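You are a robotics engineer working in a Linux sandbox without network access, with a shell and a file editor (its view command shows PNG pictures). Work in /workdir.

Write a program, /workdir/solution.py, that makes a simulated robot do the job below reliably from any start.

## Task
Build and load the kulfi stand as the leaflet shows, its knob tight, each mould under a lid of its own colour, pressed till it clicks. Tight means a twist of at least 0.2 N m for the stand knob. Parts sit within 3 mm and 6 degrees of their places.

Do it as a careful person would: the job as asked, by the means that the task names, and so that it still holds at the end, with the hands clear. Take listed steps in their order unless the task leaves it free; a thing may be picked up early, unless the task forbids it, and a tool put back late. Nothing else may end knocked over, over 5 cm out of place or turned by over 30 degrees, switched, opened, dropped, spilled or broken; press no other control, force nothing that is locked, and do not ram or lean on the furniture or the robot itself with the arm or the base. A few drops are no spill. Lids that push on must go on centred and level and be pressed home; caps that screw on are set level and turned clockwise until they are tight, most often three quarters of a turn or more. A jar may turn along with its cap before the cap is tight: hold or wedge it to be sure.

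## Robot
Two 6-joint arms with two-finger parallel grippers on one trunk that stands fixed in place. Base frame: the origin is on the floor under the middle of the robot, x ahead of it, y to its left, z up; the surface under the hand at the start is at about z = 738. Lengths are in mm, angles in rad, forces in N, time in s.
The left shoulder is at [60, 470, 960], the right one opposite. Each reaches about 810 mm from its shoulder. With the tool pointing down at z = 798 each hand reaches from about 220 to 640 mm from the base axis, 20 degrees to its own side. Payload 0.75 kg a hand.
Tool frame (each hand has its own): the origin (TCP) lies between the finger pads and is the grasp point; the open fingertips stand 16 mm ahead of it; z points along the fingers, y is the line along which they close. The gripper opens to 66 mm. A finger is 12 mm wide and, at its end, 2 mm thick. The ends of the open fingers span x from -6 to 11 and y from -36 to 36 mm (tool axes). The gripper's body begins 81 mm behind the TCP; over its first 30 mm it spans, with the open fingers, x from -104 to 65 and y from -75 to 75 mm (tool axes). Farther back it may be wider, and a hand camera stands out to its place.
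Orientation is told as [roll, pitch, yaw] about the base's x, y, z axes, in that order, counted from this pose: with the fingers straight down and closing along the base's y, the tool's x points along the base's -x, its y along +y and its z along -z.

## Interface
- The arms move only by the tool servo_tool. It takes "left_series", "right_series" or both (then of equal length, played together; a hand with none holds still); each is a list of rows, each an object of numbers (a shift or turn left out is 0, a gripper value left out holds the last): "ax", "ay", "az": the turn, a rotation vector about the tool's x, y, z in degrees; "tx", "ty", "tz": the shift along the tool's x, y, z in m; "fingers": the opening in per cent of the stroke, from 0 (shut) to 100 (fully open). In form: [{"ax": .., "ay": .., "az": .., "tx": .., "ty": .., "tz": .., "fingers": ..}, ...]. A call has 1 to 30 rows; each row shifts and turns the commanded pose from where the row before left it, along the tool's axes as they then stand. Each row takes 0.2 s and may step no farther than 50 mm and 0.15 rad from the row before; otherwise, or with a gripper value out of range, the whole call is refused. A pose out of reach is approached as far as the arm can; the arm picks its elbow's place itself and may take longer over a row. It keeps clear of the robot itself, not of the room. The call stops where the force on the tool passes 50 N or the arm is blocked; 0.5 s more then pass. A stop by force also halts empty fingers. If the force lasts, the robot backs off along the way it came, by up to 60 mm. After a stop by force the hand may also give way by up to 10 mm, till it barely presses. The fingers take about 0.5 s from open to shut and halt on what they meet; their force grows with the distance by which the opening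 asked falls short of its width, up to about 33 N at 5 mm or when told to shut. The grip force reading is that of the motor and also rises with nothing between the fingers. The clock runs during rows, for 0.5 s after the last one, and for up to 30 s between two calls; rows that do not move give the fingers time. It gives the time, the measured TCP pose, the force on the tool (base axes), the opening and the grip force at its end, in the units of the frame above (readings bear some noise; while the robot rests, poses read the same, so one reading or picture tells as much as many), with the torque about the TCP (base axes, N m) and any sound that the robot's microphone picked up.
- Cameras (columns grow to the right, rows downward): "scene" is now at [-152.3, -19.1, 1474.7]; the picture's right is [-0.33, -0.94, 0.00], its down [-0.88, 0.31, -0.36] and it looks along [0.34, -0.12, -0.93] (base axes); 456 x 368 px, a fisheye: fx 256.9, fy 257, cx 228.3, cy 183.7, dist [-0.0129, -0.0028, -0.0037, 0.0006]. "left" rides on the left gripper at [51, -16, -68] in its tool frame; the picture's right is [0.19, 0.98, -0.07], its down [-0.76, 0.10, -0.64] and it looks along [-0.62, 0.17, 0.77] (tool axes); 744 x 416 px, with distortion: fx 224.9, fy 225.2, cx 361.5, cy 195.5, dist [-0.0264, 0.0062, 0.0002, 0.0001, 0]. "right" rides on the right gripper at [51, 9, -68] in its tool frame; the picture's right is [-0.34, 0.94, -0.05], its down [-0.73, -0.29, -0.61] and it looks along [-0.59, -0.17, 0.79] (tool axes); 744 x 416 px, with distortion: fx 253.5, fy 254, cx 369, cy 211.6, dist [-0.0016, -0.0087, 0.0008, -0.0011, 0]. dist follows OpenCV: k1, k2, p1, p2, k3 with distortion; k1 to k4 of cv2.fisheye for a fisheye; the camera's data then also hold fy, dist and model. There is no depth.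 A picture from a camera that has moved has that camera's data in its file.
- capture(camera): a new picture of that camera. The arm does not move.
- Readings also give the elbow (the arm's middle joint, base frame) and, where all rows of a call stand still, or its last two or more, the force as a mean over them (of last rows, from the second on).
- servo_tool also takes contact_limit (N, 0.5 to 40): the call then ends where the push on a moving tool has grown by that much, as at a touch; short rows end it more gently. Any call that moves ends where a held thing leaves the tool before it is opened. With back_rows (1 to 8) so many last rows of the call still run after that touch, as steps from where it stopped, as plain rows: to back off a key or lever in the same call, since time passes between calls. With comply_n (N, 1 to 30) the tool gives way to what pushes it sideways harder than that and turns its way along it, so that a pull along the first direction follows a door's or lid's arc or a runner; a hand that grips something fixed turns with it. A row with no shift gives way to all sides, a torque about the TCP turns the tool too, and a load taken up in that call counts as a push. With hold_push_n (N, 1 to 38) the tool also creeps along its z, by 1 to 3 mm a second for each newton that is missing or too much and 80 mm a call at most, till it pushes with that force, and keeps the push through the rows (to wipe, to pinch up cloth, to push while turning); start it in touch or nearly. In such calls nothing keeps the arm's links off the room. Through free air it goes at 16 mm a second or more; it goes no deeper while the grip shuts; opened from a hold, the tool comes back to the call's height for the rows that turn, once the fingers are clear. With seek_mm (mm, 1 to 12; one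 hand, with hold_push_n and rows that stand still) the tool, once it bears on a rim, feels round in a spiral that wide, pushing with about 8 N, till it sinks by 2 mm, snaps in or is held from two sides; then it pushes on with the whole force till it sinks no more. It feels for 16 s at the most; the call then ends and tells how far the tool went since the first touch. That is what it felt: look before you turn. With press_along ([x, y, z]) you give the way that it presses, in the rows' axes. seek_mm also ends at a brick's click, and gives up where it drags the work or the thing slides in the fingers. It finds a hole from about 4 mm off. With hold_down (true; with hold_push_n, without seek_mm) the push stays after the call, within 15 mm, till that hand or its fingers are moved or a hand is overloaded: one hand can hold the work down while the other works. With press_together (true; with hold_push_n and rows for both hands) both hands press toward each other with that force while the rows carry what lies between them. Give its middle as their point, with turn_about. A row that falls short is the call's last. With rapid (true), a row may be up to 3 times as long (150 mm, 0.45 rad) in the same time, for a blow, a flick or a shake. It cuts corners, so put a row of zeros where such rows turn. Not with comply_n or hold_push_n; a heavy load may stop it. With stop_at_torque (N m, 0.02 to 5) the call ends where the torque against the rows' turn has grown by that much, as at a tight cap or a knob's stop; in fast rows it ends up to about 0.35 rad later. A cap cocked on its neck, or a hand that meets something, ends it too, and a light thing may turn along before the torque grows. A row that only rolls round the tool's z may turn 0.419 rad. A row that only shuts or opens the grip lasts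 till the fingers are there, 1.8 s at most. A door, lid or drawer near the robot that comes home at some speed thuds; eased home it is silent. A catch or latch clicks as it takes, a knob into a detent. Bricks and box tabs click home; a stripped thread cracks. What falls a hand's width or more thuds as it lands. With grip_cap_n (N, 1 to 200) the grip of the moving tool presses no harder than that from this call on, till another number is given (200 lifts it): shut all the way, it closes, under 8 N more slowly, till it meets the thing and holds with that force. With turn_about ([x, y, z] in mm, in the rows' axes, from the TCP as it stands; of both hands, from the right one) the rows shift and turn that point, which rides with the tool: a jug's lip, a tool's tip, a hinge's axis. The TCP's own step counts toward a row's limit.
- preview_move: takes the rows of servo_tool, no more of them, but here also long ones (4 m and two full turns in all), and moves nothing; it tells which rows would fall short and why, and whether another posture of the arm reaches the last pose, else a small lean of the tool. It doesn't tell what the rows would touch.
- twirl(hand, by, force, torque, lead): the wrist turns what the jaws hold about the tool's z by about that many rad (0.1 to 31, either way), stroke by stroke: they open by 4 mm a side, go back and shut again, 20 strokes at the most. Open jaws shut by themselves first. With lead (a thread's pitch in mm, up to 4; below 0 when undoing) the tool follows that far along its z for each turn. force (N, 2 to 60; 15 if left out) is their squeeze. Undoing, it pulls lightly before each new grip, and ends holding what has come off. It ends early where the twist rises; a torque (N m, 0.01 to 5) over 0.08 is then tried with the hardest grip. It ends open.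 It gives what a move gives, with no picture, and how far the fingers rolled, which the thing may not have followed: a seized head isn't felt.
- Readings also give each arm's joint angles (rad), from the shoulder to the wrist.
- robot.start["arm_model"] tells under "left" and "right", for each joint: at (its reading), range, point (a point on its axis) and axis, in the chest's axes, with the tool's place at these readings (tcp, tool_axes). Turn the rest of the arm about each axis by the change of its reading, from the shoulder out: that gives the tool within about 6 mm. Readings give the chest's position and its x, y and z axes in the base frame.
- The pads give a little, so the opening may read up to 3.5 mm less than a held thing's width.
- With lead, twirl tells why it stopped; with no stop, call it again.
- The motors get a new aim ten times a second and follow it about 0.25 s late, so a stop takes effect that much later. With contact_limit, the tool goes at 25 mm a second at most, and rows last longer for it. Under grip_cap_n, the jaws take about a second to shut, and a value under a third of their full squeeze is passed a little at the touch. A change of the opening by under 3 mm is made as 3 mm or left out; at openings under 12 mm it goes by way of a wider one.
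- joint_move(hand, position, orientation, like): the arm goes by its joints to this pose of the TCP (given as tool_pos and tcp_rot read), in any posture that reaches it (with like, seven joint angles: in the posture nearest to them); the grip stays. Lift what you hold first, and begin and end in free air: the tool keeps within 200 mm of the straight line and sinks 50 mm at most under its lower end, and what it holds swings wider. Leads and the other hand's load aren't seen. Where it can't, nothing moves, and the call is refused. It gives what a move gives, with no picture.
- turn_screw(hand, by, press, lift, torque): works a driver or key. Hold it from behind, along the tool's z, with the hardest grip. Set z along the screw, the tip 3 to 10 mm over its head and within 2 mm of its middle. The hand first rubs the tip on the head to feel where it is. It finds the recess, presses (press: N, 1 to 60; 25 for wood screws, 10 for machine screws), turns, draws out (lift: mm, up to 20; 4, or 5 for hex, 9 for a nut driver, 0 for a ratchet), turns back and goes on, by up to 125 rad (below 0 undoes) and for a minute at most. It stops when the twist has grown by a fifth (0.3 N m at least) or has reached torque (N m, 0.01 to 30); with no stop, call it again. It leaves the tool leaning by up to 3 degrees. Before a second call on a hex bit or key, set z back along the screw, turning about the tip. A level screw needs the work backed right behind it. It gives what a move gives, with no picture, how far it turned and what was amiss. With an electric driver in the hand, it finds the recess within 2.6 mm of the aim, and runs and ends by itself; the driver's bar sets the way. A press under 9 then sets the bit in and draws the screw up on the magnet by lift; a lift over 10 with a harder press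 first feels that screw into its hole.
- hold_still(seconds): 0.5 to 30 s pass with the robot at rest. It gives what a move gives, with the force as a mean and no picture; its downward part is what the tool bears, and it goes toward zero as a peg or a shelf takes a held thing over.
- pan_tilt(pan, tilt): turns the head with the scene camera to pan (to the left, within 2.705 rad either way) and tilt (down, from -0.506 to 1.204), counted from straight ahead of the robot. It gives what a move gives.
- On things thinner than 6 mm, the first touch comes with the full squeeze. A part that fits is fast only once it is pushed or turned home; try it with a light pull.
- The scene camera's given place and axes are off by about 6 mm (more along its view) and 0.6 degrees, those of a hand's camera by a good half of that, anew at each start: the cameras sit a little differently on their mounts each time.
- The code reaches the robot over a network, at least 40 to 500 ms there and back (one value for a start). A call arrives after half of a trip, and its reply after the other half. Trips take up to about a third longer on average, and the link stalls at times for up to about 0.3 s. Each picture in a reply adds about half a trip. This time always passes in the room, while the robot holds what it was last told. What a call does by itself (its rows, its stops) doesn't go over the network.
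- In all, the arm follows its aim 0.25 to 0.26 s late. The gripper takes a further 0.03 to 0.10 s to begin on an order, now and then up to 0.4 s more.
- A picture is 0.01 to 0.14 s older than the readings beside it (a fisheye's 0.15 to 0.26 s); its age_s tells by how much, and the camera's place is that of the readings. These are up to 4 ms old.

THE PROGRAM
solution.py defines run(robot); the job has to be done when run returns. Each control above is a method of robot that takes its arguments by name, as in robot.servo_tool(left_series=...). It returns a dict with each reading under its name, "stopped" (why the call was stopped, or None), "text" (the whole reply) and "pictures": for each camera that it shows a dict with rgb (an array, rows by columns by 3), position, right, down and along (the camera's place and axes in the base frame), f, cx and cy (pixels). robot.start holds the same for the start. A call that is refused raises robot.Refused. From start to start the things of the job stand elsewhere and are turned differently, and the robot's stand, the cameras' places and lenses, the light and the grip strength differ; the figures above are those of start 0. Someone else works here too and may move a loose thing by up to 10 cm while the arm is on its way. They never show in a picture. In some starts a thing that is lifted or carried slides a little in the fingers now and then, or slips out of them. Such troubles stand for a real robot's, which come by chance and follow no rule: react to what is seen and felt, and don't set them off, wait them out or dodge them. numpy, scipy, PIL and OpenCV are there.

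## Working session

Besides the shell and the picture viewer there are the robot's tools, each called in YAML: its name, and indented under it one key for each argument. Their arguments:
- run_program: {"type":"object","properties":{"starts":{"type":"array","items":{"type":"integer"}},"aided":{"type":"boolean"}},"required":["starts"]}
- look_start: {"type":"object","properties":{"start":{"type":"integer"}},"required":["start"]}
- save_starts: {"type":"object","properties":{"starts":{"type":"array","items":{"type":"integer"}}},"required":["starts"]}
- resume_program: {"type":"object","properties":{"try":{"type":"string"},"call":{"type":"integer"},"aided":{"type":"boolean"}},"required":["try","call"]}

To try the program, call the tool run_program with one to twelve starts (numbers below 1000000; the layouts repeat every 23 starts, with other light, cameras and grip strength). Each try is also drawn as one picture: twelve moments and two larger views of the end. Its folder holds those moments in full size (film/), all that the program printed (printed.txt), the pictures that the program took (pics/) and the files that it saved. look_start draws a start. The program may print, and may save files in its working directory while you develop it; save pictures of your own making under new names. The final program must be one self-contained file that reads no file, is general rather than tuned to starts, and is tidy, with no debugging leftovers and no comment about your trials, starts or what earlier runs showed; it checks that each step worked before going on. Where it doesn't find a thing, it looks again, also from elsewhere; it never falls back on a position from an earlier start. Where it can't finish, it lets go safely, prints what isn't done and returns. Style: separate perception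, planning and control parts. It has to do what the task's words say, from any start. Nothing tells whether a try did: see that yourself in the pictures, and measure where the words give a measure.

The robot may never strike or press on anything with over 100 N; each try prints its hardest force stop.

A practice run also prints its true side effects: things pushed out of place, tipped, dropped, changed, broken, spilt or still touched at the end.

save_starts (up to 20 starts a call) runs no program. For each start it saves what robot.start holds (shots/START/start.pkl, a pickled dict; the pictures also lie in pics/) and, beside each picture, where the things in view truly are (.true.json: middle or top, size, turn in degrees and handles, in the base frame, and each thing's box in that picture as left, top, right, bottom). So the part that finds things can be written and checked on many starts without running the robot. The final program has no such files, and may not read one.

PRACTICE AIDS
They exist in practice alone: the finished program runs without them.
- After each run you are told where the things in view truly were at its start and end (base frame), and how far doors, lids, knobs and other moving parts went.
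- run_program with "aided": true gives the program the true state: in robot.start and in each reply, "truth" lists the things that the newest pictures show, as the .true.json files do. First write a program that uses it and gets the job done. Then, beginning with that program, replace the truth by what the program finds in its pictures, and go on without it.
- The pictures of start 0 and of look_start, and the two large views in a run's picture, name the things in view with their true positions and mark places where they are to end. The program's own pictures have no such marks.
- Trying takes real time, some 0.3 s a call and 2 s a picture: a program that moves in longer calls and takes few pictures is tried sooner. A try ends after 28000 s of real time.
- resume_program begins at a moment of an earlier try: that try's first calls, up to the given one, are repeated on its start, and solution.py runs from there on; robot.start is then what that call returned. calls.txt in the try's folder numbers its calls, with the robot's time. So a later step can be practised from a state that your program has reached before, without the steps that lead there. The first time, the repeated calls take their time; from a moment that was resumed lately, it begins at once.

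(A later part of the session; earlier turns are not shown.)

```bash
cd /workdir && cat src/a_geometry.py src/b_vision.py
```

```text
"""Builds and loads the kulfi stand.

Lengths are in mm and angles in rad. Part measures are given for a disc of 162 mm and are
multiplied by the scale that is found at run time.
"""
import itertools
from collections import namedtuple

import cv2
import numpy as np
from scipy.spatial.transform import Rotation

# ----------------------------------------------------------------------------------------------
# Geometry and arm kinematics
# ----------------------------------------------------------------------------------------------

UP = np.array([0.0, 0.0, 1.0])
TOOL_DOWN = np.diag([-1.0, 1.0, -1.0])
DEG = np.pi / 180
HANDS = ("left", "right")


def turn(vector):
    """Rotation matrix of a rotation vector (or a stack of them)."""
    return Rotation.from_rotvec(vector).as_matrix()


def turn_vector(matrix):
    return Rotation.from_matrix(matrix).as_rotvec()


def about(axis, angle):
    """Rotation matrices about the coordinate axis 0, 1 or 2, for any shape of angles."""
    cos, sin = np.cos(angle), np.sin(angle)
    i, j = (axis + 1) % 3, (axis + 2) % 3
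    matrix = np.zeros(np.shape(angle) + (3, 3))
    matrix[..., axis, axis] = 1
    matrix[..., i, i] = matrix[..., j, j] = cos
    matrix[..., j, i], matrix[..., i, j] = sin, -sin
    return matrix


def heading(angle):
    """Level unit vectors for angles counted from the base's x axis."""
    return np.stack([np.cos(angle), np.sin(angle), np.zeros(np.shape(angle))], -1)


def bearing(vector):
    return np.arctan2(vector[1], vector[0])


def wrap(angle, period=2 * np.pi):
    return (angle + period / 2) % period - period / 2


def length(vector):
    return np.linalg.norm(vector, axis=-1)


def unit(vector):
    return vector / np.maximum(length(vector), 1e-9)[..., None]


def level(vector):
    return np.asarray(vector) * [1.0, 1.0, 0.0]


def swing(start, end):
    """The shortest rotation that takes one direction into another."""
    normal = np.cross(start, end)
    return turn(unit(normal) * np.arctan2(length(normal), np.dot(start, end)))


class Pose(namedtuple("Pose", "p R")):
    """A place and the axes that go with it."""

    def __matmul__(self, other):
        return Pose(self.at(other.p), self.R @ other.R)

    def at(self, local):
        return self.p + np.asarray(local, float) @ self.R.T

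    def local(self, point):
        return (np.asarray(point, float) - self.p) @ self.R

    def inverse(self):
        return Pose(-self.p @ self.R, self.R.T)

    def moved(self, shift):
        return Pose(self.p + shift, self.R)


def upright(point, yaw=0.0):
    return Pose(np.array(point, float), about(2, yaw))


def tool_axes(yaw, lean=0.0):
    """Fingers down with a level closing line, leaning so that their tips point toward yaw."""
    return about(2, yaw) @ about(1, -lean) @ TOOL_DOWN


class Kinematics:
    """A six-joint arm with a spherical wrist, measured off the robot's own arm model."""

    MOVING = [0, 1, 3, 4, 5, 6]
    LEAST_BEND = 0.33       # of the elbow and of the wrist

    def __init__(self, model, chest):
        points = np.array(model["point"]) + chest
        mirror = np.sign(model["axis"][0][2])
        self.signs = np.array([mirror, 1, 1, mirror, 1, mirror])
        self.limits = np.array(model["range"])[self.MOVING]
        self.shoulder = points[1]
        angles = self.joints(model["at"])
        self.upper = (points[3] - points[1]) @ about(2, angles[0]) @ about(1, angles[1]) * [1, 0, 1]
        self.fore = length(points[5] - points[3])
        self.hand = length(np.array(model["tcp"]) + chest - points[5])

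    def joints(self, reading):
        return np.array(reading)[self.MOVING] * self.signs

    def chain(self, q):
        """Tool pose, joint axes and points on them, for one set of angles or a stack of them."""
        waist = about(2, q[..., 0])
        upper = waist @ about(1, q[..., 1])
        fore = upper @ about(1, q[..., 2])
        rolled = fore @ about(2, q[..., 3])
        tool = rolled @ about(1, q[..., 4]) @ about(2, q[..., 5])
        elbow = self.shoulder + upper @ self.upper
        wrist = elbow + fore[..., 2] * self.fore
        shoulder = np.broadcast_to(self.shoulder, elbow.shape)
        axes = [waist[..., 2], waist[..., 1], waist[..., 1], fore[..., 2], rolled[..., 1], tool[..., 2]]
        points = [shoulder, shoulder, elbow, wrist, wrist, wrist]
        return Pose(wrist + tool[..., 2] * self.hand, tool), np.stack(axes, -2), np.stack(points, -2)

    def forward(self, q):
        return self.chain(q)[0]

    def jacobian(self, q, point):
        """Shift of a point on the tool (three rows) and the tool's turn (three rows) by joint."""
        _, axes, points = self.chain(q)
        return np.concatenate([np.cross(axes, point[..., None, :] - points), axes], -1).swapaxes(-1, -2)

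    def inverse(self, pose):
        """Elbow-up joint angles for a tool pose; out of reach, those of the stretched arm."""
        wrist = pose.p - pose.R[:, 2] * self.hand - self.shoulder
        upper = length(self.upper)
        span = min(length(wrist), (upper + self.fore) * np.cos(0.8 * self.LEAST_BEND / 2))
        slope = np.arctan2(length(wrist[:2]), wrist[2])
        rise = np.arccos(np.clip((upper**2 + span**2 - self.fore**2) / (2 * upper * span), -1, 1))
        fall = np.arccos(np.clip((self.fore**2 + span**2 - upper**2) / (2 * self.fore * span), -1, 1))
        waist = bearing(wrist)
        shoulder = slope - rise - np.arctan2(self.upper[0], self.upper[2])
        rest = (about(2, waist) @ about(1, slope + fall)).T @ pose.R
        return np.array([waist, shoulder, slope + fall - shoulder, np.arctan2(rest[1, 2], rest[0, 2]),
                         np.arccos(np.clip(rest[2, 2], -1, 1)), np.arctan2(rest[2, 1], -rest[2, 0])])

    def margin(self, q):
        """The least angle that any joint has to spare; negative for the stretched arm."""
        low, high = (self.limits + [0.04, -0.04]).T
        low[2] = np.arctan2(self.upper[0], self.upper[2]) + self.LEAST_BEND
        low[3], high[3], low[4] = -2.2, 2.2, self.LEAST_BEND
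        return min((q - low).min(), (high - q).min())


# ----------------------------------------------------------------------------------------------
# Perception: pictures, outlines of round parts and how to fit them
# ----------------------------------------------------------------------------------------------

COLOURS = ("yellow", "pink", "green")

# Mixes of red, green and blue that are high inside an outline and low outside of it.
CHANNELS = {
    "yellow": (0.45, 0.45, -0.9),
    "pink": (0.9, -1.35, 0.45),
    "green": (-1.1, 1.4, -0.3),
    "yellow fill": (0.2, 0.4, 1.0),
    "pink fill": (0.1, 0.8, 0.3),
    "green fill": (0.6, 0.3, 0.1),
    "light": (0.33, 0.34, 0.33),
    "dark": (-0.33, -0.34, -0.33),
}


def sample(image, pixels, outside=0.0):
    """Values of an image at pixels of any shape, interpolated."""
    flat = pixels.reshape(-1, 2).astype(np.float32)
    count = len(flat)
    grid = np.pad(flat, ((0, -count % 256), (0, 0))).reshape(-1, 256, 2)
    values = cv2.remap(image, grid, None, cv2.INTER_LINEAR, borderValue=(outside,) * 4)
    return values.reshape((-1,) + image.shape[2:])[:count].reshape(pixels.shape[:-1] + image.shape[2:])


class View:
    """A picture with its lens, its pose and the mask of pixels that nothing known hides."""

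    def __init__(self, picture):
        self.rgb = picture["rgb"].astype(np.float32)
        left, _, right = np.linalg.svd(np.column_stack([picture[k] for k in ("right", "down", "along")]))
        self.pose = Pose(np.array(picture["position"], float), left @ right)
        self.focal = np.array([picture["f"], picture.get("fy", picture["f"])])
        self.centre = np.array([picture["cx"], picture["cy"]]) - 0.5
        self.distortion = np.array(picture.get("dist", np.zeros(5)), float)
        self.fisheye = picture.get("model") == "fisheye"
        self.clear = np.pad(np.ones(np.subtract(self.rgb.shape[:2], 6), np.float32), 3)
        self.model = self.state = None      # what carries the camera, and how that stood
        self.masks = {}
        self.gradients = {}

    def project(self, points):
        return self.pixels(self.pose.local(points))

    def pixels(self, local):
        """Pixels of points that are given in the camera's own frame."""
        x, y, z = np.moveaxis(local, -1, 0)
        if self.fisheye:
            radius = np.hypot(x, y) + 1e-9
            angle = np.arctan2(radius, z)
            gain = angle * np.polyval([*self.distortion[::-1], 1], angle**2) / radius
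            return local[..., :2] * gain[..., None] * self.focal + self.centre
        x, y = x / np.maximum(z, 0.1), y / np.maximum(z, 0.1)
        k1, k2, p1, p2, k3 = self.distortion
        square = np.minimum(x * x + y * y, 1.3 * np.sum((self.centre / self.focal) ** 2))
        bound = square / (x * x + y * y + 1e-12)
        gain = 1 + square * (k1 + square * (k2 + square * k3)) + 2 * bound * (p1 * y + p2 * x)
        return np.stack([x * gain + p2 * square, y * gain + p1 * square], -1) * self.focal + self.centre

    def rays(self, pixels):
        lens = np.array([[self.focal[0], 0, self.centre[0]], [0, self.focal[1], self.centre[1]], [0, 0, 1]])
        undistort = cv2.fisheye.undistortPoints if self.fisheye else cv2.undistortPoints
        flat = undistort(np.array(pixels, float).reshape(-1, 1, 2), lens, self.distortion).reshape(-1, 2)
        return unit(np.column_stack([flat, np.ones(len(flat))]) @ self.pose.R.T)

    def on_plane(self, pixels, height):
        rays = self.rays(pixels)
        return self.pose.p + rays * ((height - self.pose.p[2]) / np.minimum(rays[:, 2], -1e-3))[:, None]

    def pixel_size(self, point):
        return length(point - self.pose.p) / self.focal[0]

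    def visible(self, pixels):
        return sample(self.clear, pixels) > 0.99

    def hull(self, points, grow=0):
        """Mask of the convex body with these corners, grown by some pixels."""
        outline = cv2.convexHull(np.clip(self.project(points), -5000, 5000).round().astype(np.int32))
        mask = cv2.fillConvexPoly(np.zeros(self.clear.shape, np.uint8), outline, 1)
        if grow:
            cv2.polylines(mask, [outline], True, 1, 2 * grow)
        return mask > 0

    def gradient(self, channel, blur):
        if (channel, blur) not in self.gradients:
            if channel in self.masks:
                image = self.masks[channel].astype(np.float32) * 20
            elif channel == "any":
                image = self.rgb @ np.float32([[0.33, 1.2, 0.5], [0.34, -1.2, 0.5], [0.33, 0, -1.0]])
            else:
                image = (self.rgb @ np.float32(CHANNELS[channel]))[..., None]
            image = cv2.GaussianBlur(image, (0, 0), blur)
            self.gradients[channel, blur] = [
                np.atleast_3d(cv2.Sobel(image, cv2.CV_32F, 1 - k, k, scale=1 / 8)) for k in (0, 1)]
        return self.gradients[channel, blur]

    def edge_strength(self, pixels, normals, channels, blur):
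        """Fall per pixel along each point's outward normal; pixels is [point, trial, 2]."""
        strength = np.zeros(pixels.shape[:2], np.float32)
        for channel in set(channels):
            chosen = channels == channel
            slopes = self.gradient(channel, blur)
            fall = -sum(sample(slopes[k], pixels[chosen]) * normals[chosen, k, None, None] for k in (0, 1))
            strength[chosen] = length(fall) if channel == "any" else fall[..., 0]
        return strength


class Ring(namedtuple("Ring", "radius z channel side slope middle count", defaults=(0, 0.0, (0.0, 0.0), 32))):
    """A circle round a part's axis. Seen from above, side 1 keeps its near arc and -1 its far arc."""

    def trace(self, eye):
        outward = heading((np.arange(self.count) + 0.5) * 2 * np.pi / self.count)
        points = outward * self.radius + [*self.middle, self.z]
        facing = np.sum((outward - self.slope * UP) * (eye - points), axis=1)
        keep = facing * self.side * (eye[2] - self.z) >= 0
        return points[keep], np.cross(UP, outward[keep]), outward[keep]


class Flank(namedtuple("Flank", "low_radius low high_radius high channel count", defaults=(5,))):
    """The two straight sides that a cone or cylinder shows to the eye."""

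    def trace(self, eye):
        slope = (self.high_radius - self.low_radius) / (self.high - self.low)
        ratio = (self.low_radius + slope * (eye[2] - self.low)) / max(length(eye[:2]), 1e-6)
        count = self.count if abs(ratio) < 0.9 else 0
        sides = bearing(eye) + np.arccos(np.clip(ratio, -1, 1)) * np.repeat([-1, 1], count)
        rise = np.tile((np.arange(count) + 0.5) / self.count * (self.high - self.low), 2)[:, None]
        outward = heading(sides)
        return outward * (self.low_radius + slope * rise) + UP * (self.low + rise), UP + slope * outward, outward


class Line(namedtuple("Line", "start end outward channel count", defaults=(8,))):
    """A straight edge."""

    def trace(self, eye):
        along = np.subtract(self.end, self.start)
        points = self.start + along * ((np.arange(self.count) + 0.5) / self.count)[:, None]
        return points, np.tile(unit(along), (self.count, 1)), np.tile(self.outward, (self.count, 1))


Outline = namedtuple("Outline", "points normals channels exposed")
Match = namedtuple("Match", "score pose")
Fit = namedtuple("Fit", "pose support seen")
SIZE_DOUBT = 0.004


def outline(view, shape, pose, scale, cover=()):
    """A shape's edge points in its own frame, their outward normals in the picture, and which of
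    them are not hidden by the parts in cover."""
    traces = [edge.trace(pose.local(view.pose.p) / scale) for edge in shape]
    points, along, outward = (np.concatenate(column) for column in zip(*traces))
    points = points * scale
    pixels = view.project(pose.at(points))
    normals = unit(view.project(pose.at(points + 0.1 * along)) - pixels)[:, ::-1] * [1, -1]
    normals *= np.sign(np.sum(normals * (view.project(pose.at(points + 0.1 * outward)) - pixels), 1))[:, None]
    exposed = np.ones(len(points), bool)
    for part in cover:
        exposed &= ~part.hides(pose.at(points), view.pose.p)
    return Outline(points, normals, np.repeat([edge.channel for edge in shape], [len(t[0]) for t in traces]), exposed)


def match_scores(view, shape, pose, scale, shifts, blur=1.4, hidden=0.3, cover=()):
    """How well the outline lies on edges (up to 1) for each shift of the pose."""
    model = outline(view, shape, pose, scale, cover)
    pixels = view.project(pose.at(model.points)[:, None] + shifts)
    strength = np.tanh(view.edge_strength(pixels, model.normals, model.channels, blur) * blur / 7)
    return np.where(view.visible(pixels) & model.exposed[:, None], strength, hidden).mean(axis=0)


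def level_grid(radius, step):
    ticks = step * np.arange(-int(radius / step), int(radius / step) + 1)
    grid = np.stack(np.meshgrid(ticks, ticks, 0.0), -1).reshape(-1, 3)
    return grid[length(grid) <= radius]


def search(views, shape, axes, scale, places, count=1, **matching):
    """The places, among the given ones, where a shape matches some pictures best."""
    scores = np.zeros(len(places))
    for view in views:
        cells = np.round(level(places - places.mean(axis=0)) / (0.2 * length(places.mean(axis=0) - view.pose.p)))
        cells = cells @ [1, 1000, 0]
        for inside in cells == np.unique(cells)[:, None]:
            middle = places[inside].mean(axis=0)
            scores[inside] += match_scores(view, shape, Pose(middle, axes), scale, places[inside] - middle, **matching)
    found = []
    for _ in range(count):
        best = scores.argmax()
        found.append(Match(scores[best] / len(views), Pose(places[best], axes)))
        scores[length(places - places[best]) < 30] = -1
    return found


def best_first(matches):
    return sorted(matches, key=lambda match: -match.score)


def nearest_edges(view, model, pixels, reach, floor):
    """For each outline point, the offset along its normal to the best edge, and whether it has one."""
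    offsets = np.arange(-reach - 0.5, reach + 0.6, 0.5)
    trials = pixels[:, None] + model.normals[:, None] * offsets[:, None]
    strength = view.edge_strength(trials, model.normals, model.channels, 0.7) * view.visible(trials)
    before, middle, after = strength[:, :-2], strength[:, 1:-1], strength[:, 2:]
    peaks = (middle > before) & (middle >= after) & (middle > floor) & (before * after != 0)
    best = np.argmax(peaks * middle / (1 + (offsets[1:-1] / reach) ** 2), axis=1)
    before, middle, after, found = (a[np.arange(len(best)), best] for a in (before, middle, after, peaks))
    between = 0.25 * (after - before) / np.maximum(2 * middle - before - after, 1e-6)
    return np.where(found, offsets[best + 1] + between, 0.0), found & model.exposed


def edge_slopes(view, points, normals, centre):
    """How far edge points move along their normals as their body shifts, turns or grows about a centre."""
    moved = view.project(points[:, None] + 0.01 * np.eye(3)) - view.project(points)[:, None]
    by_shift = np.einsum("nkc,nc->nk", moved, normals) / 0.01
    arms = points - centre
    return np.column_stack([by_shift, np.cross(arms, by_shift), np.sum(arms * by_shift, axis=1)])


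def fit(views, shape, pose, scale, shift=(30, 30, 30), tilt=0.0, spin=0.0, pivot=0.0, floor=1.5,
        reaches=(4, 3, 2, 2), cover=()):
    """Moves a shape onto the edges in some pictures.

    shift, tilt and spin say how far it may be off; it turns about its axis' point at height pivot.
    support is the share of the visible outline that lies on edges, seen the share that is visible.
    """
    prior = np.diag(1 / np.square(np.maximum([*shift, tilt, tilt, spin, SIZE_DOUBT], 1e-6)))
    total = np.zeros(7)
    for reach in reaches:
        centre = pose.at(pivot * scale * UP)
        rows = []
        for view in views:
            model = outline(view, shape, pose, scale * (1 + total[6]), cover)
            points = pose.at(model.points - total[6] * pivot * scale * UP)
            pixels = view.project(points)
            rows.append((edge_slopes(view, points, model.normals, centre), view.visible(pixels) & model.exposed,
                         *nearest_edges(view, model, pixels, reach, floor)))
        slopes, visible, offsets, found = (np.concatenate(column) for column in zip(*rows))
        errors = np.zeros(len(offsets))
        for spread in (reach, reach / 2, reach / 4, reach / 4):
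            weighted = slopes.T * (found / (1 + (errors / spread) ** 2) / 0.5**2)
            step = np.linalg.solve(weighted @ slopes + prior, weighted @ offsets - prior @ total)
            errors = offsets - slopes @ step
        total += step
        rotation = turn(step[3:6])
        pose = Pose(centre + step[:3] + rotation @ (pose.p - centre), rotation @ pose.R)
    return Fit(pose, np.sum(found & visible & (abs(errors) < 0.9)) / max(visible.sum(), 1), visible.mean())
```

```bash
cd /workdir && cat src/c_parts.py src/d_survey.py
```

```text
# ----------------------------------------------------------------------------------------------
# Perception: the parts
# ----------------------------------------------------------------------------------------------

TABLE_TINT = (1.0, 0.97, 0.92)

# Hue in degrees, how far it spreads, the least saturation, and the share of white in a mould's filling.
HUES = {"yellow": (44, 14, 0.32, 0.55), "pink": (338, 22, 0.14, 0.87), "green": (102, 32, 0.16, 0.62)}

HOLE_RING = 58.6
HOLE_PLACES = HOLE_RING * heading(np.arange(6) * np.pi / 3)


def cone(low_radius, low, high_radius, high, channel, count=32):
    """The silhouette of a cone or cylinder."""
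    slope = (high_radius - low_radius) / (high - low)
    return [Ring(high_radius, high, channel, -1, slope, count=count),
            Ring(low_radius, low, channel, 1, slope, count=count),
            Flank(low_radius, low, high_radius, high, channel, 1 + int(count * (high - low) / high_radius / 9))]


# profile: (radius, height) from the foot up; body: the cone that shows from afar; focus: height of
# the edges that place it best; grip: (radius, height) where the pads take it; wobble: how far it may
# lean as it stands; size_doubt: how far its edges may belie its size; edges: what shows from near by,
# with "own" for the part's colour.
Kind = namedtuple("Kind", "name profile body focus grip wobble size_doubt edges")
BASE = Kind("base", [(81, 0), (81, 9), (3.7, 9), (3.7, 79.3)], (81, 0, 81, 7), 9, (3.7, 58), 0.001, 0.005,
            [Ring(81, 8.8, "any", -1, count=96)])
TUBE = Kind("tube", [(10.3, 0), (10.3, 42.4)], (10.3, 0, 10.3, 42), 42, (10.3, 28), 0.005, 0.02,
            cone(10.3, 0, 10.3, 42.2, "any", 24) + [Ring(10.3, 42.2, "light", 1, count=24), Ring(4, 42.4, "dark", count=24)])
DISC = Kind("disc", [(81, 0), (81, 3.5), (11.3, 3.5), (11.3, 17)], None, 3.5, (11.3, 9), 0.002, 0.001,
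            [Ring(81, 3.5, "light", count=64)]
            + [Ring(15.7, 3.5, "dark", middle=place[:2], count=20) for place in HOLE_PLACES])
KNOB = Kind("knob", [(8.3, 0), (8.3, 8), (13, 12.5), (13, 24.6)], (12, 6, 13, 24.5), 18, (12.8, 16), 0.005, 0.02,
            cone(13.0, 12.1, 13.1, 22.2, "dark"))
MOULD = Kind("mould", [(8.8, 0), (12.5, 30), (16, 60), (20, 91.7)], (12.5, 30, 19.5, 92), 91, (18.5, 80), 0.01, 0.02,
             [Ring(18.4, 91.3, "own fill", 1), Ring(20, 91.2, "own", -1, 0.12), Flank(13.4, 35, 20.3, 91, "own", 8)])
LID = Kind("lid", [(22.7, 0), (22.7, 11), (6.3, 11), (6.3, 20.3)], (22.7, 0, 22.7, 11), 5, (6.3, 15), 0.2, 0.02,
           cone(22.2, 0, 22.5, 10.2, "own"))


class Part:
    """One part of the kit and where it is believed to be; its origin is the middle of its foot."""

    def __init__(self, kind, colour=None, scale=1.06, pose=None):
        self.kind, self.colour, self.scale, self.pose = kind, colour, scale, pose
        self.edges = [edge._replace(channel=edge.channel.replace("own", colour or "")) for edge in kind.edges]

    def __str__(self):
        return f"{self.colour or ''} {self.kind.name}".strip()

    @property
    def height(self):
        return self.kind.profile[-1][1] * self.scale

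    @property
    def radius(self):
        return max(self.kind.profile)[0] * self.scale

    def at(self, height):
        """The point on the part's axis at a height of its profile."""
        return self.pose.at(height * self.scale * UP)

    def surface(self):
        """Points on the part's surface, in its own frame."""
        around = heading(np.arange(12) * np.pi / 6)
        return self.scale * np.concatenate([around * radius + UP * z for radius, z in self.kind.profile])

    def hides(self, points, eye):
        """Which of the points the part hides from an eye."""
        distances = np.arange(4, 160, 2.5)[:, None]
        along = self.pose.local(points[:, None] + unit(eye - points)[:, None] * distances) / self.scale
        radii, heights = np.transpose(self.kind.profile)
        return (length(along[..., :2]) < np.interp(along[..., 2], heights, radii + 1.5, 0, 0)).any(axis=1)


def table_places(height, step):
    """A grid over the part of the table on which things may stand."""
    return np.stack(np.meshgrid(np.arange(240, 730, step), np.arange(-470, 590, step), height), -1).reshape(-1, 3)


def ramp(value, low, high):
    return np.clip((value - low) / (high - low), 0, 1)


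def paints(balanced):
    """For each colour, how much each pixel of a white-balanced image looks like it."""
    hue, saturation, _ = np.moveaxis(cv2.cvtColor(balanced, cv2.COLOR_RGB2HSV), -1, 0)
    return {colour: ramp(abs(wrap(hue - middle, 360)), spread + 10, spread) * ramp(saturation / least, 0.7, 1.3)
            for colour, (middle, spread, least, _) in HUES.items()}


def bright_shade(shades):
    """The typical colour of the brighter half of some pixels."""
    shades = shades[shades.sum(axis=-1) > 0]
    return np.median(shades[shades.sum(axis=1) >= np.median(shades.sum(axis=1))], axis=0)


def paint_masks(view, table):
    """Adds to a view of the whole table, as channels, which pixels may belong to which part."""
    relative = view.rgb / bright_shade(sample(view.rgb, view.project(table_places(table, 10.0))))
    balanced = relative * np.float32(TABLE_TINT)
    for colour, paint in paints(balanced).items():
        view.masks[colour + " paint"] = paint
        view.masks[colour + " pale"] = paint * ramp(balanced.min(axis=2) / HUES[colour][3], 0.65, 1.0)
    _, saturation, value = np.moveaxis(cv2.cvtColor(balanced, cv2.COLOR_RGB2HSV), -1, 0)
    view.masks["tube"] = 2 * value
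    view.masks["base"] = ramp(length(relative - 1), 0.1, 0.45)
    view.masks["knob"] = ramp(value, 0.52, 0.36) * ramp(saturation, 0.5, 0.3)


def spot(view, part, table, count=1):
    """The likeliest places of a part in a view of the whole table."""
    places = table_places(table + 5, 4.0)
    if part.kind is DISC:
        return best_first(match for yaw in np.arange(5) * 12 * DEG
                          for match in search([view], part.edges, about(2, yaw), part.scale, places, blur=0.9))[:1]
    shape = cone(*part.kind.body, part.colour + " paint" if part.colour else part.kind.name, 24)
    if part.kind is MOULD:
        shape.append(Ring(18, 91, part.colour + " pale", count=40))
    return search([view], shape, np.eye(3), part.scale, places, count, blur=1.2, hidden=0.1)


def blank_out(view, part, grow=1):
    view.clear[view.hull(part.pose.at(part.surface()), grow)] = 0


def spot_kit(view, table):
    """All parts, roughly placed. Each one that is found is blanked out before the next is sought."""
    paint_masks(view, table)
    disc = Part(DISC)
    pose = spot(view, disc, table)[0].pose
    scale = max(np.arange(0.92, 1.2, 0.02), key=lambda scale: search(
        [view], disc.edges, pose.R, scale, pose.p + level_grid(8, 2), blur=0.9)[0].score)
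    parts = []
    for kind in (DISC, MOULD, LID, BASE, KNOB, TUBE):
        for colour in COLOURS if kind in (MOULD, LID) else [None]:
            for match in spot(view, Part(kind, colour, scale), table, 2 if colour else 1):
                parts.append(Part(kind, colour, scale, match.pose))
                blank_out(view, parts[-1])
    return parts


# ----------------------------------------------------------------------------------------------
# Perception: the survey, which places the parts and finds the errors of arms and cameras
# ----------------------------------------------------------------------------------------------

OPEN = 66.0

# Sections of a finger in the tool frame: z, the span in x, the span in y beyond the opening.
FINGER = [(16, (-2, 7), (0, 3)), (8, (-5, 10), (0, 6)), (0, (-8, 12), (1, 9)), (-16, (-13, 15), (3, 16)),
          (-36, (-20, 20), (5, 24)), (-58, (-22, 25), (5, 30))]


def finger_points(gap, side):
    return np.array([(x, side * (gap / 2 + y), z) for z, xs, ys in FINGER for x in xs for y in ys], float)


def finger_edges(gap):
    edges = []
    for side in (-1, 1):
        for ends, outward in (([(-2.3, 0.2, 14), (-19.9, 4.95, -36)], (-1, -side, 0)),
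                              ([(0, 0, 16.3), (5, 0, 16.3)], (0, -side, 1)),
                              ([(8.7, 3.2, 14), (14.9, 15.6, -16)], (1, 0, 0))):
            edges.append(Line(*np.add(ends, [0, gap / 2, 0]) * [1, side, 1], outward, "dark"))
    return edges


def read_pose(reading, hand):
    axes = Rotation.from_euler("xyz", reading[f"{hand}_tcp_rot"]).as_matrix() @ TOOL_DOWN
    return Pose(np.array(reading[f"{hand}_tool_pos"], float), axes)


class ArmModel(Kinematics):
    """Where an arm's tool and camera truly are when its joints read q."""

    # Likely size of its errors: joint offsets, shift of the shoulder, shift and turn of the camera.
    DOUBTS = np.repeat([0.012, 0.035, 7.0, 0.3, 0.006], 3)

    def __init__(self, start, hand):
        super().__init__(start["arm_model"][hand], np.array(start["chest position"]))
        self.given_mount = read_pose(start, hand).inverse() @ View(start["pictures"][hand]).pose
        self.mount_shift = np.zeros(3)
        self.errors = np.zeros(len(self.DOUBTS))

    def tool(self, q):
        return self.forward(q + self.errors[:6]).moved(self.errors[6:9])

    def angles(self, pose):
        return self.inverse(pose.moved(-self.errors[6:9])) - self.errors[:6]

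    def mount(self):
        return Pose(self.errors[9:12], turn(self.errors[12:])) @ self.given_mount.moved(self.mount_shift)

    def camera(self, q):
        return self.tool(q) @ self.mount()

    def view(self, picture, gap):
        """A picture of this hand's camera, in its true pose and with the fingers blanked out."""
        view = View(picture)
        view.model, view.state = self, self.inverse(view.pose @ self.given_mount.inverse())
        view.pose = self.mount()
        for side in (-1, 1):
            view.clear[view.hull(finger_points(gap, side), 2)] = 0
        view.pose = self.camera(view.state)
        return view

    def find_mount(self, pictures, read_poses):
        """Places the camera on the hand by where the open fingers show in its pictures."""
        views = [View(picture) for picture in pictures]
        mounts = [pose.inverse() @ view.pose for pose, view in zip(read_poses, views)]
        self.given_mount = Pose(np.median([mount.p for mount in mounts], axis=0),
                                Rotation.from_matrix([mount.R for mount in mounts]).mean().as_matrix())
        for view in views:
            view.pose = self.given_mount
        edges, origin = finger_edges(OPEN), upright(np.zeros(3))
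        shifts = np.concatenate([level_grid(15, 1.0) + z * UP for z in range(-16, 17, 2)])
        best = sum(match_scores(view, edges, origin, 1, shifts, blur=3) for view in views).argmax()
        self.mount_shift = -fit(views, edges, origin.moved(shifts[best]), 1, floor=4, reaches=(8, 5, 3, 2)).pose.p


class HeadModel:
    """Where the scene camera truly is."""

    DOUBTS = np.repeat([7.0, 0.01], 3)

    def __init__(self):
        self.errors = np.zeros(len(self.DOUBTS))

    def camera(self, given):
        return Pose(given.p + self.errors[:3], turn(self.errors[3:]) @ given.R)

    def view(self, picture):
        view = View(picture)
        view.model, view.state = self, view.pose
        view.pose = self.camera(view.state)
        return view


Sighting = namedtuple("Sighting", "view part points normals pixels")


def in_view(view, part, farthest=480.0):
    local = view.pose.local(part.at(part.kind.focus))
    return length(local) < farthest and local[2] > 0 and np.all(abs(view.pixels(local) / view.centre - 1) < 1.1)


def align(view, parts):
    """Shifts and turns a view's pose till the parts in it match best as a group."""
    shifts = level_grid(75, 3.5)
    turned = [Pose(view.pose.p, about(2, yaw) @ view.pose.R) for yaw in np.array([-5, -2.5, 0, 2.5, 5]) * DEG]
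    matches = []
    for view.pose in turned:
        scores = sum(match_scores(view, part.edges, part.pose, part.scale, shifts, blur=2.5, hidden=0.2)
                     * {"disc": 5, "base": 2}.get(part.kind.name, 1) for part in parts)
        matches.append(Match(scores.max(), view.pose.moved(-shifts[scores.argmax()])))
    view.pose = best_first(matches)[0].pose


def sight(view, parts, radius):
    """The edges of those parts that show clearly within a radius of where they should be."""
    for part in parts:
        step = view.pixel_size(part.pose.p)
        guess = search([view], part.edges, part.pose.R, part.scale, part.pose.p + level_grid(radius, step))[0].pose
        found = fit([view], part.edges, guess, part.scale, (8, 8, 8), 0.1 if part.kind is LID else 0.03,
                    0.1 * (part.kind is DISC), part.kind.focus, reaches=(3 + 4 / max(step, 1), 4, 3, 2))
        if found.support > 0.6 and found.seen > 0.5:
            model = outline(view, part.edges, found.pose, part.scale)
            pixels = view.project(found.pose.at(model.points))
            offsets, good = nearest_edges(view, model, pixels, 1.5, 1.5)
            yield Sighting(view, part, model.points[good] / part.scale, model.normals[good],
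                           (pixels + model.normals * offsets[:, None])[good])


def camera_slopes(view):
    """Shift and turn of a view's camera by each error of its model."""
    model, errors = view.model, view.model.errors
    columns = []
    for model.errors in errors + 1e-6 * np.eye(len(errors)):
        pose = model.camera(view.state)
        columns.append(np.concatenate([pose.p - view.pose.p, turn_vector(pose.R @ view.pose.R.T)]) / 1e-6)
    model.errors = errors
    return np.transpose(columns)


def adjust(sightings, models, parts, rounds=4):
    """Bundle adjustment of the models' errors, the parts' poses and their common scale."""
    sizes = [len(model.errors) for model in models] + [7] * len(parts)
    index = dict(zip(models + parts, np.split(np.arange(sum(sizes)), np.cumsum(sizes)[:-1])))
    heights = [index[part][2] for part in parts]
    together = (np.eye(len(parts)) - 1 / len(parts)) / 4.0**2
    for spread in np.geomspace(20, 0.7, rounds):
        doubts = [model.DOUBTS for model in models] + [
            [30, 30, 30, *[part.kind.wobble] * 2, 0.1 if part.kind is DISC else 1e-6, part.kind.size_doubt]
            for part in parts]
        values = [model.errors for model in models] + [
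            [0, 0, 0, *np.cross(UP, part.pose.R[:, 2]), 0] for part in parts]
        weights = 1 / np.concatenate(doubts + [[0.03]]) ** 2
        system, pull = np.diag(weights), -weights * np.concatenate(values + [[0]])
        system[np.ix_(heights, heights)] += together
        pull[heights] -= together @ [part.pose.p[2] for part in parts]
        for view, group in itertools.groupby(sightings, key=lambda sighting: sighting.view):
            view.pose = view.model.camera(view.state)
            by_errors = camera_slopes(view)
            for _, part, local, normals, pixels in group:
                points = part.pose.at(local * part.scale)
                offsets = np.sum((pixels - view.project(points)) * normals, axis=1)
                by_part = edge_slopes(view, points, normals, part.at(part.kind.focus))
                by_camera = -edge_slopes(view, points, normals, view.pose.p)[:, :6] @ by_errors
                slopes = np.hstack([by_camera, by_part, by_part[:, 6:]])
                weighted = slopes.T / (1 + (offsets / spread) ** 2) / (2.0 if view.fisheye else 1.0) ** 2
                columns = np.concatenate([index[view.model], index[part], [-1]])
                system[np.ix_(columns, columns)] += weighted @ slopes
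                pull[columns] += weighted @ offsets
        step = np.linalg.solve(system, pull)
        for model in models:
            model.errors = model.errors + step[index[model]]
        for part in parts:
            focus = part.at(part.kind.focus) + step[index[part][:3]]
            axes = turn(step[index[part][3:6]]) @ part.pose.R
            part.scale *= 1 + step[-1]
            part.pose = Pose(focus - axes[:, 2] * part.kind.focus * part.scale, axes)


def calibrate(scene, views, parts):
    """Refines parts and models from the survey's pictures; returns the sightings that it rests on."""
    models = list(dict.fromkeys(view.model for view in [scene] + views))
    overview = list(sight(scene, parts, 0))
    for rough in (True, False, False):
        sightings = list(overview)
        for view in views:
            view.pose = view.model.camera(view.state)
            shown = [part for part in parts if in_view(view, part)]
            if rough and shown:
                align(view, shown)
            sightings += sight(view, shown, 12 if rough else 6)
            if rough:
                adjust(sightings, models, parts)
        adjust(sightings, models, parts)
    return sightings
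```

```bash
cd /workdir && cat src/f_tracking.py src/g_planning.py src/h_control.py
```

```text
# ----------------------------------------------------------------------------------------------
# Perception: finding a part again, on the table or in the hand
# ----------------------------------------------------------------------------------------------

def recognise(views, part, places, others, count=1):
    """The part's exact pose, if it clearly shows at one of the places; else None."""
    for other in others:
        places = places[length(level(places - other.pose.p)) > 0.8 * other.radius]
    fits = [fit(views, part.edges, match.pose, part.scale, (8, 8, 5), part.kind.wobble, 0.2 * (part.kind is DISC),
                part.kind.focus, reaches=(6, 4, 3, 2, 2), cover=others)
            for match in search(views, part.edges, part.pose.R, part.scale, places, count, blur=1.6, hidden=0.2)]
    best = max(fits, key=lambda found: found.support * min(found.seen, 0.6))
    return best.pose if best.support > 0.6 and best.seen > 0.3 else None


def find_hold(view, part, hold):
    """How the hand truly holds a part, given how it is thought to; None if the part is not there."""
    tool = view.model.tool(view.state)
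    found = fit([view], part.edges, tool @ hold.inverse(), part.scale, (3, 3, 3), 0.1, 0.05 * (part.kind is DISC),
                part.kind.grip[1], reaches=(10, 7, 4, 3, 2, 2))
    return found.pose.inverse() @ tool if found.support > 0.4 else None


# ----------------------------------------------------------------------------------------------
# Planning: free room, viewpoints, grasps and routes
# ----------------------------------------------------------------------------------------------

# Boxes round the gripper's rail, the housing behind it and the wrist: spans in x, y and z.
HAND_BOXES = [((-35, 35), (-75, 75), (-111, -81)), ((-104, -35), (-30, 30), (-120, -90)),
              ((-35, 35), (-35, 35), (-230, -200))]

LEFT_WALL = 590.0           # y
PLATFORM = (215.0, 835.0)   # x of the front edge and z of the top of the robot's own platform
PAD = np.array([2.5, 0.0, 13.0])    # where the fingertips meet a part, in the tool frame
TRAY = 9.0                  # thickness


def hand_points(model, gap):
    """Points on a hand with its camera, in the tool frame."""
    boxes = HAND_BOXES + [model.mount().p[:, None] + [(-10, 17), (-12, 12), (-20, 10)]]
    grids = [itertools.product(*(np.linspace(low, high, 2 + int((high - low) / 32)) for low, high in box))
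             for box in boxes]
    return np.concatenate([finger_points(gap, -1), finger_points(gap, 1), list(itertools.chain(*grids))])


class Room:
    """What a hand keeps clear of: the furniture, and the given parts as upright columns."""

    def __init__(self, floor, parts):
        self.floor = floor
        self.columns = np.array([
            [*part.at(z) + UP * radius * part.scale * length(part.pose.R[:2, 2]), radius * part.scale]
            for part in parts for radius, z in part.kind.profile[1::2]]).reshape(-1, 4)

    def clearance(self, points):
        x, y, z = points.reshape(-1, 3).T
        beside = np.hypot(x[:, None] - self.columns[:, 0], y[:, None] - self.columns[:, 1]) - self.columns[:, 3]
        gaps = [np.maximum(beside, z[:, None] - self.columns[:, 2]), z - self.floor, LEFT_WALL - y,
                LEAFLETS[0] + LEAFLETS[1] * (z - self.floor) - x, np.maximum(x - PLATFORM[0], z - PLATFORM[1])]
        return min(gap.min(initial=np.inf) for gap in gaps)


def viewpoint(model, target, yaw, lean, distance, gaze=20 * DEG):
    """The tool pose that shows a target at some distance, by the angle gaze off the fingers' way."""
    axes = tool_axes(yaw, lean)
    return Pose(target - axes @ (model.mount().p + distance * np.array([-np.sin(gaze), 0, np.cos(gaze)])), axes)


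def viewpoints(model, room, target, choices, spare=30.0):
    """Those tool poses that the arm can safely take, for choices of (yaw off its own line, lean, distance)."""
    poses = []
    for yaw, lean, distance in choices:
        yaw = bearing(target - model.shoulder) + np.sign(model.shoulder[1]) * yaw * DEG
        q = model.angles(viewpoint(model, target, yaw, lean * DEG, distance))
        if model.margin(q) > -0.1 and room.clearance(model.tool(q).at(hand_points(model, OPEN))) > spare:
            poses.append(model.tool(q))
    return poses


def hold_on(part, lean):
    """The tool's pose in the frame of a part that it grips."""
    axes = tool_axes(0.0, lean)
    return Pose(part.kind.grip[1] * part.scale * UP - axes @ PAD, axes)


def opening(part):
    """The gap at which the fingers pass a part freely."""
    return 2 * part.kind.grip[0] * part.scale + 13


def best_spin(model, room, points, pose, hold, pull=(0, 0, 0)):
    """The part's pose, turned about its own axis to where the hand holds it best. None if it can't anywhere."""
    options = []
    for yaw in np.arange(0, 360, 7.5) * DEG:
        spun = pose @ upright(np.zeros(3), yaw)
        low, high = (model.angles(spun.moved(lift * UP) @ hold) for lift in (0, 50))
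        margin = min(model.margin(low), model.margin(high))
        clearance = room.clearance((spun @ hold).at(points)) if margin > 0 else 0
        if clearance > 1:
            ease = min(clearance / 8, 1) + min(2 * margin, 0.5) - 0.2 * abs(low[3]) - 0.1 * abs(low[5])
            options.append(Match(ease - abs(spun.R[:, 0] @ pull), spun))
    return best_first(options)[0].pose if options else None


def plan_grasp(model, room, part, targets, steepest=60, pull=(0, 0, 0)):
    """The tool pose that grips a part, leaning as little as is needed to bring it to the targets too."""
    points = hand_points(model, opening(part))
    for lean in sorted(range(-steepest, steepest + 1, 5), key=lambda lean: abs(lean - 2)):
        hold = hold_on(part, lean * DEG)
        start = best_spin(model, room, points, part.pose, hold, pull)
        if start and all(best_spin(model, room, points, target, hold) for target in targets):
            return start @ hold
    return None


def stand_place(left, right, base, others):
    """A place to which the base can slide, and where both hands reach it from straight above."""
    places = table_places(base.pose.p[2], 5.0)
    ways = places - base.pose.p
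    free = places[:, 0] > PLATFORM[0] + base.radius + 15
    for part in others:
        beside = level(part.pose.p - base.pose.p)
        nearest = ways * np.clip(ways @ beside / (length(ways) ** 2 + 1e-9), 0, 1)[:, None]
        free &= length(beside - nearest) > min(base.radius + part.radius + 20, length(beside) - 2)
    reach = np.maximum(length(level(places - right.shoulder)),
                       length(level(places - left.shoulder)) + HOLE_RING * base.scale + 5)
    return upright(places[free][reach[free].argmin()])


def straight(model, start, end):
    """Joint angles along a straight line between two tool poses."""
    spin = turn_vector(end.R @ start.R.T)
    shares = np.linspace(0, 1, 2 + int(length(end.p - start.p) / 10 + length(spin) / 0.1))
    return np.array([model.angles(Pose(start.p + share * (end.p - start.p), turn(share * spin) @ start.R))
                     for share in shares])


def route(model, room, points, start, goal, spare=20.0):
    """Legs of joint angles: straight up, across above all that is in the way, and straight down."""
    for height in min(start.p[2], goal.p[2]) + np.arange(0, 400, 15):
        up, down = (straight(model, end, end.moved(UP * max(height - end.p[2], 0))) for end in (start, goal))
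        across = np.linspace(up[-1], down[-1], 24)
        if all(room.clearance(model.tool(q).at(points)) > spare for q in across):
            return [up, across, down[::-1]]
    return None


# ----------------------------------------------------------------------------------------------
# Control: one arm
# ----------------------------------------------------------------------------------------------

class Trouble(Exception):
    """A step did not work."""


class Arm:
    """Moves an arm by its joints and makes up for their softness and friction."""

    STIFFNESS = np.array([43, 265, 227, 10.4, 37, 10.4]) * 1000     # N mm / rad
    DESCENT = np.array([1, 1, 1, 1, -1, 1])                         # how joints turn as the tool sinks

    def __init__(self, robot, name):
        self.robot, self.name = robot, name
        self.model = ArmModel(robot.start, name)
        self.reading = robot.start
        self.aim = self.goal = self.angles()
        self.direction = self.DESCENT
        self.trim = np.zeros(6)
        self.anchor()

    def anchor(self):
        """Gives the aim as an absolute pose, so that the steps that follow start from a known one."""
        pose = self.model.forward(self.aim)
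        self.reading = self.robot.joint_move(
            hand=self.name, position=pose.p.tolist(), like=self.reading[f"{self.name}_joint angles"],
            orientation=Rotation.from_matrix(pose.R @ TOOL_DOWN).as_euler("xyz").tolist())

    def angles(self):
        return self.model.inverse(read_pose(self.reading, self.name))

    def pose(self):
        return self.model.tool(self.angles())

    def gap(self):
        return self.reading[f"{self.name}_finger_gap"]

    def lag(self, q):
        """How far the joints come to rest off their aim, given the way they last turned."""
        reach = length(level(self.model.forward(q).p - self.model.shoulder))
        return np.where(self.direction > 0, [-2, 6, 2, -3, -3, -2], [2, 4 + 0.085 * reach, 12, 3, 3, 3]) / 1000

    def send(self, aims, gap=None, **options):
        """Plays joint aims as rows of servo_tool and returns what the robot replied."""
        rows = []
        for aim in aims:
            whole = self.model.forward(self.aim).inverse() @ self.model.forward(aim)
            count = 1 + int(max(length(whole.p) / 45, length(turn_vector(whole.R)) / 0.135))
            for q in np.linspace(self.aim, aim, count + 1)[1:]:
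                step = self.model.forward(self.aim).inverse() @ self.model.forward(q)
                values = np.concatenate([step.p / 1000, turn_vector(step.R) / DEG]).tolist()
                rows.append(dict(zip(("tx", "ty", "tz", "ax", "ay", "az"), values)))
                self.aim = q
        if gap is not None:
            rows[0]["fingers"] = float(np.clip(100 * gap / OPEN, 0, 100))
        text = ""
        for first in range(0, len(rows), 30):
            self.reading = self.robot.servo_tool(**{f"{self.name}_series": rows[first:first + 30]}, **options)
            text += self.reading["text"]
            if self.reading["stopped"] or "out of reach" in text:
                self.aim = self.goal = self.angles()
                raise Trouble(f"the {self.name} arm stopped: {self.reading['stopped'] or 'out of reach'}")
        return text

    def follow(self, legs, step=30.0, gap=None):
        """Goes along legs of joint angles, each eased in and out, by at most step mm a row."""
        aims = []
        for leg in legs:
            leg = np.vstack([self.goal, leg])
            strides = length(np.diff(self.model.forward(leg).p, axis=0)) + 100 * length(np.diff(leg, axis=0))
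            way = np.concatenate([[0], np.cumsum(strides)])
            times = np.linspace(0, 1, 2 + int(1.5 * way[-1] / step + min(way[-1], 2)))[1:]
            for gone in way[-1] * times**2 * (3 - 2 * times):
                q = np.array([np.interp(gone, way, angles) for angles in leg.T])
                self.direction = np.where(abs(q - self.goal) > 1e-4, np.sign(q - self.goal), self.direction)
                self.goal = q
                aims.append(q - self.lag(q) + self.trim)
        return self.send(aims + aims[-1:], gap)

    def travel(self, goal, room, points, spare=20.0):
        legs = route(self.model, room, points, self.model.tool(self.goal), goal, spare)
        if legs is None:
            raise Trouble(f"the {self.name} hand has no free way")
        self.trim = np.zeros(6)
        self.follow(legs)
        self.anchor()

    def move(self, goal, step=8.0, gap=None):
        """Goes straight to a tool pose."""
        return self.follow([straight(self.model, self.model.tool(self.goal), goal)], step, gap)

    def dip(self, q, depth):
        """Joint angles that take the tool lower by the shoulder alone, which is the truest way."""
        return q + np.eye(6)[1] * depth / length(level(self.model.forward(q).p - self.model.shoulder))

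    def settle(self, goal, point, tolerance, above=0.0, tries=8):
        """Hovers where a dip leads a point of the tool to its goal. The joints stick a little
        differently each time, so the arm comes in anew till the point is within the tolerance."""
        q = self.dip(self.model.angles(goal), -above)
        slopes = self.model.jacobian(q, self.model.forward(q).at(point))
        sinking = np.sign(np.linalg.solve(slopes, [0, 0, -1, 0, 0, 0]) + 2e-4 * self.DESCENT)
        sinking[1] = 1
        for _ in range(tries):
            self.follow([q - 0.014 * sinking, q], 6.0)
            miss = self.pose().at(point) - self.model.tool(q).at(point)
            if length(miss - slopes[:3, 1] * miss[2] / slopes[2, 1]) < tolerance and abs(miss[2]) < 1.5:
                return
            self.trim += 0.6 * (q - self.angles())

    def sink(self, depth):
        return self.follow([self.dip(self.goal, depth)], 3.0)

    def grip(self, gap, force=200):
        self.send([self.aim] * 3, gap, grip_cap_n=force)

    def look(self):
        return self.model.view(self.robot.capture(camera=self.name)["pictures"][self.name], self.gap())
```

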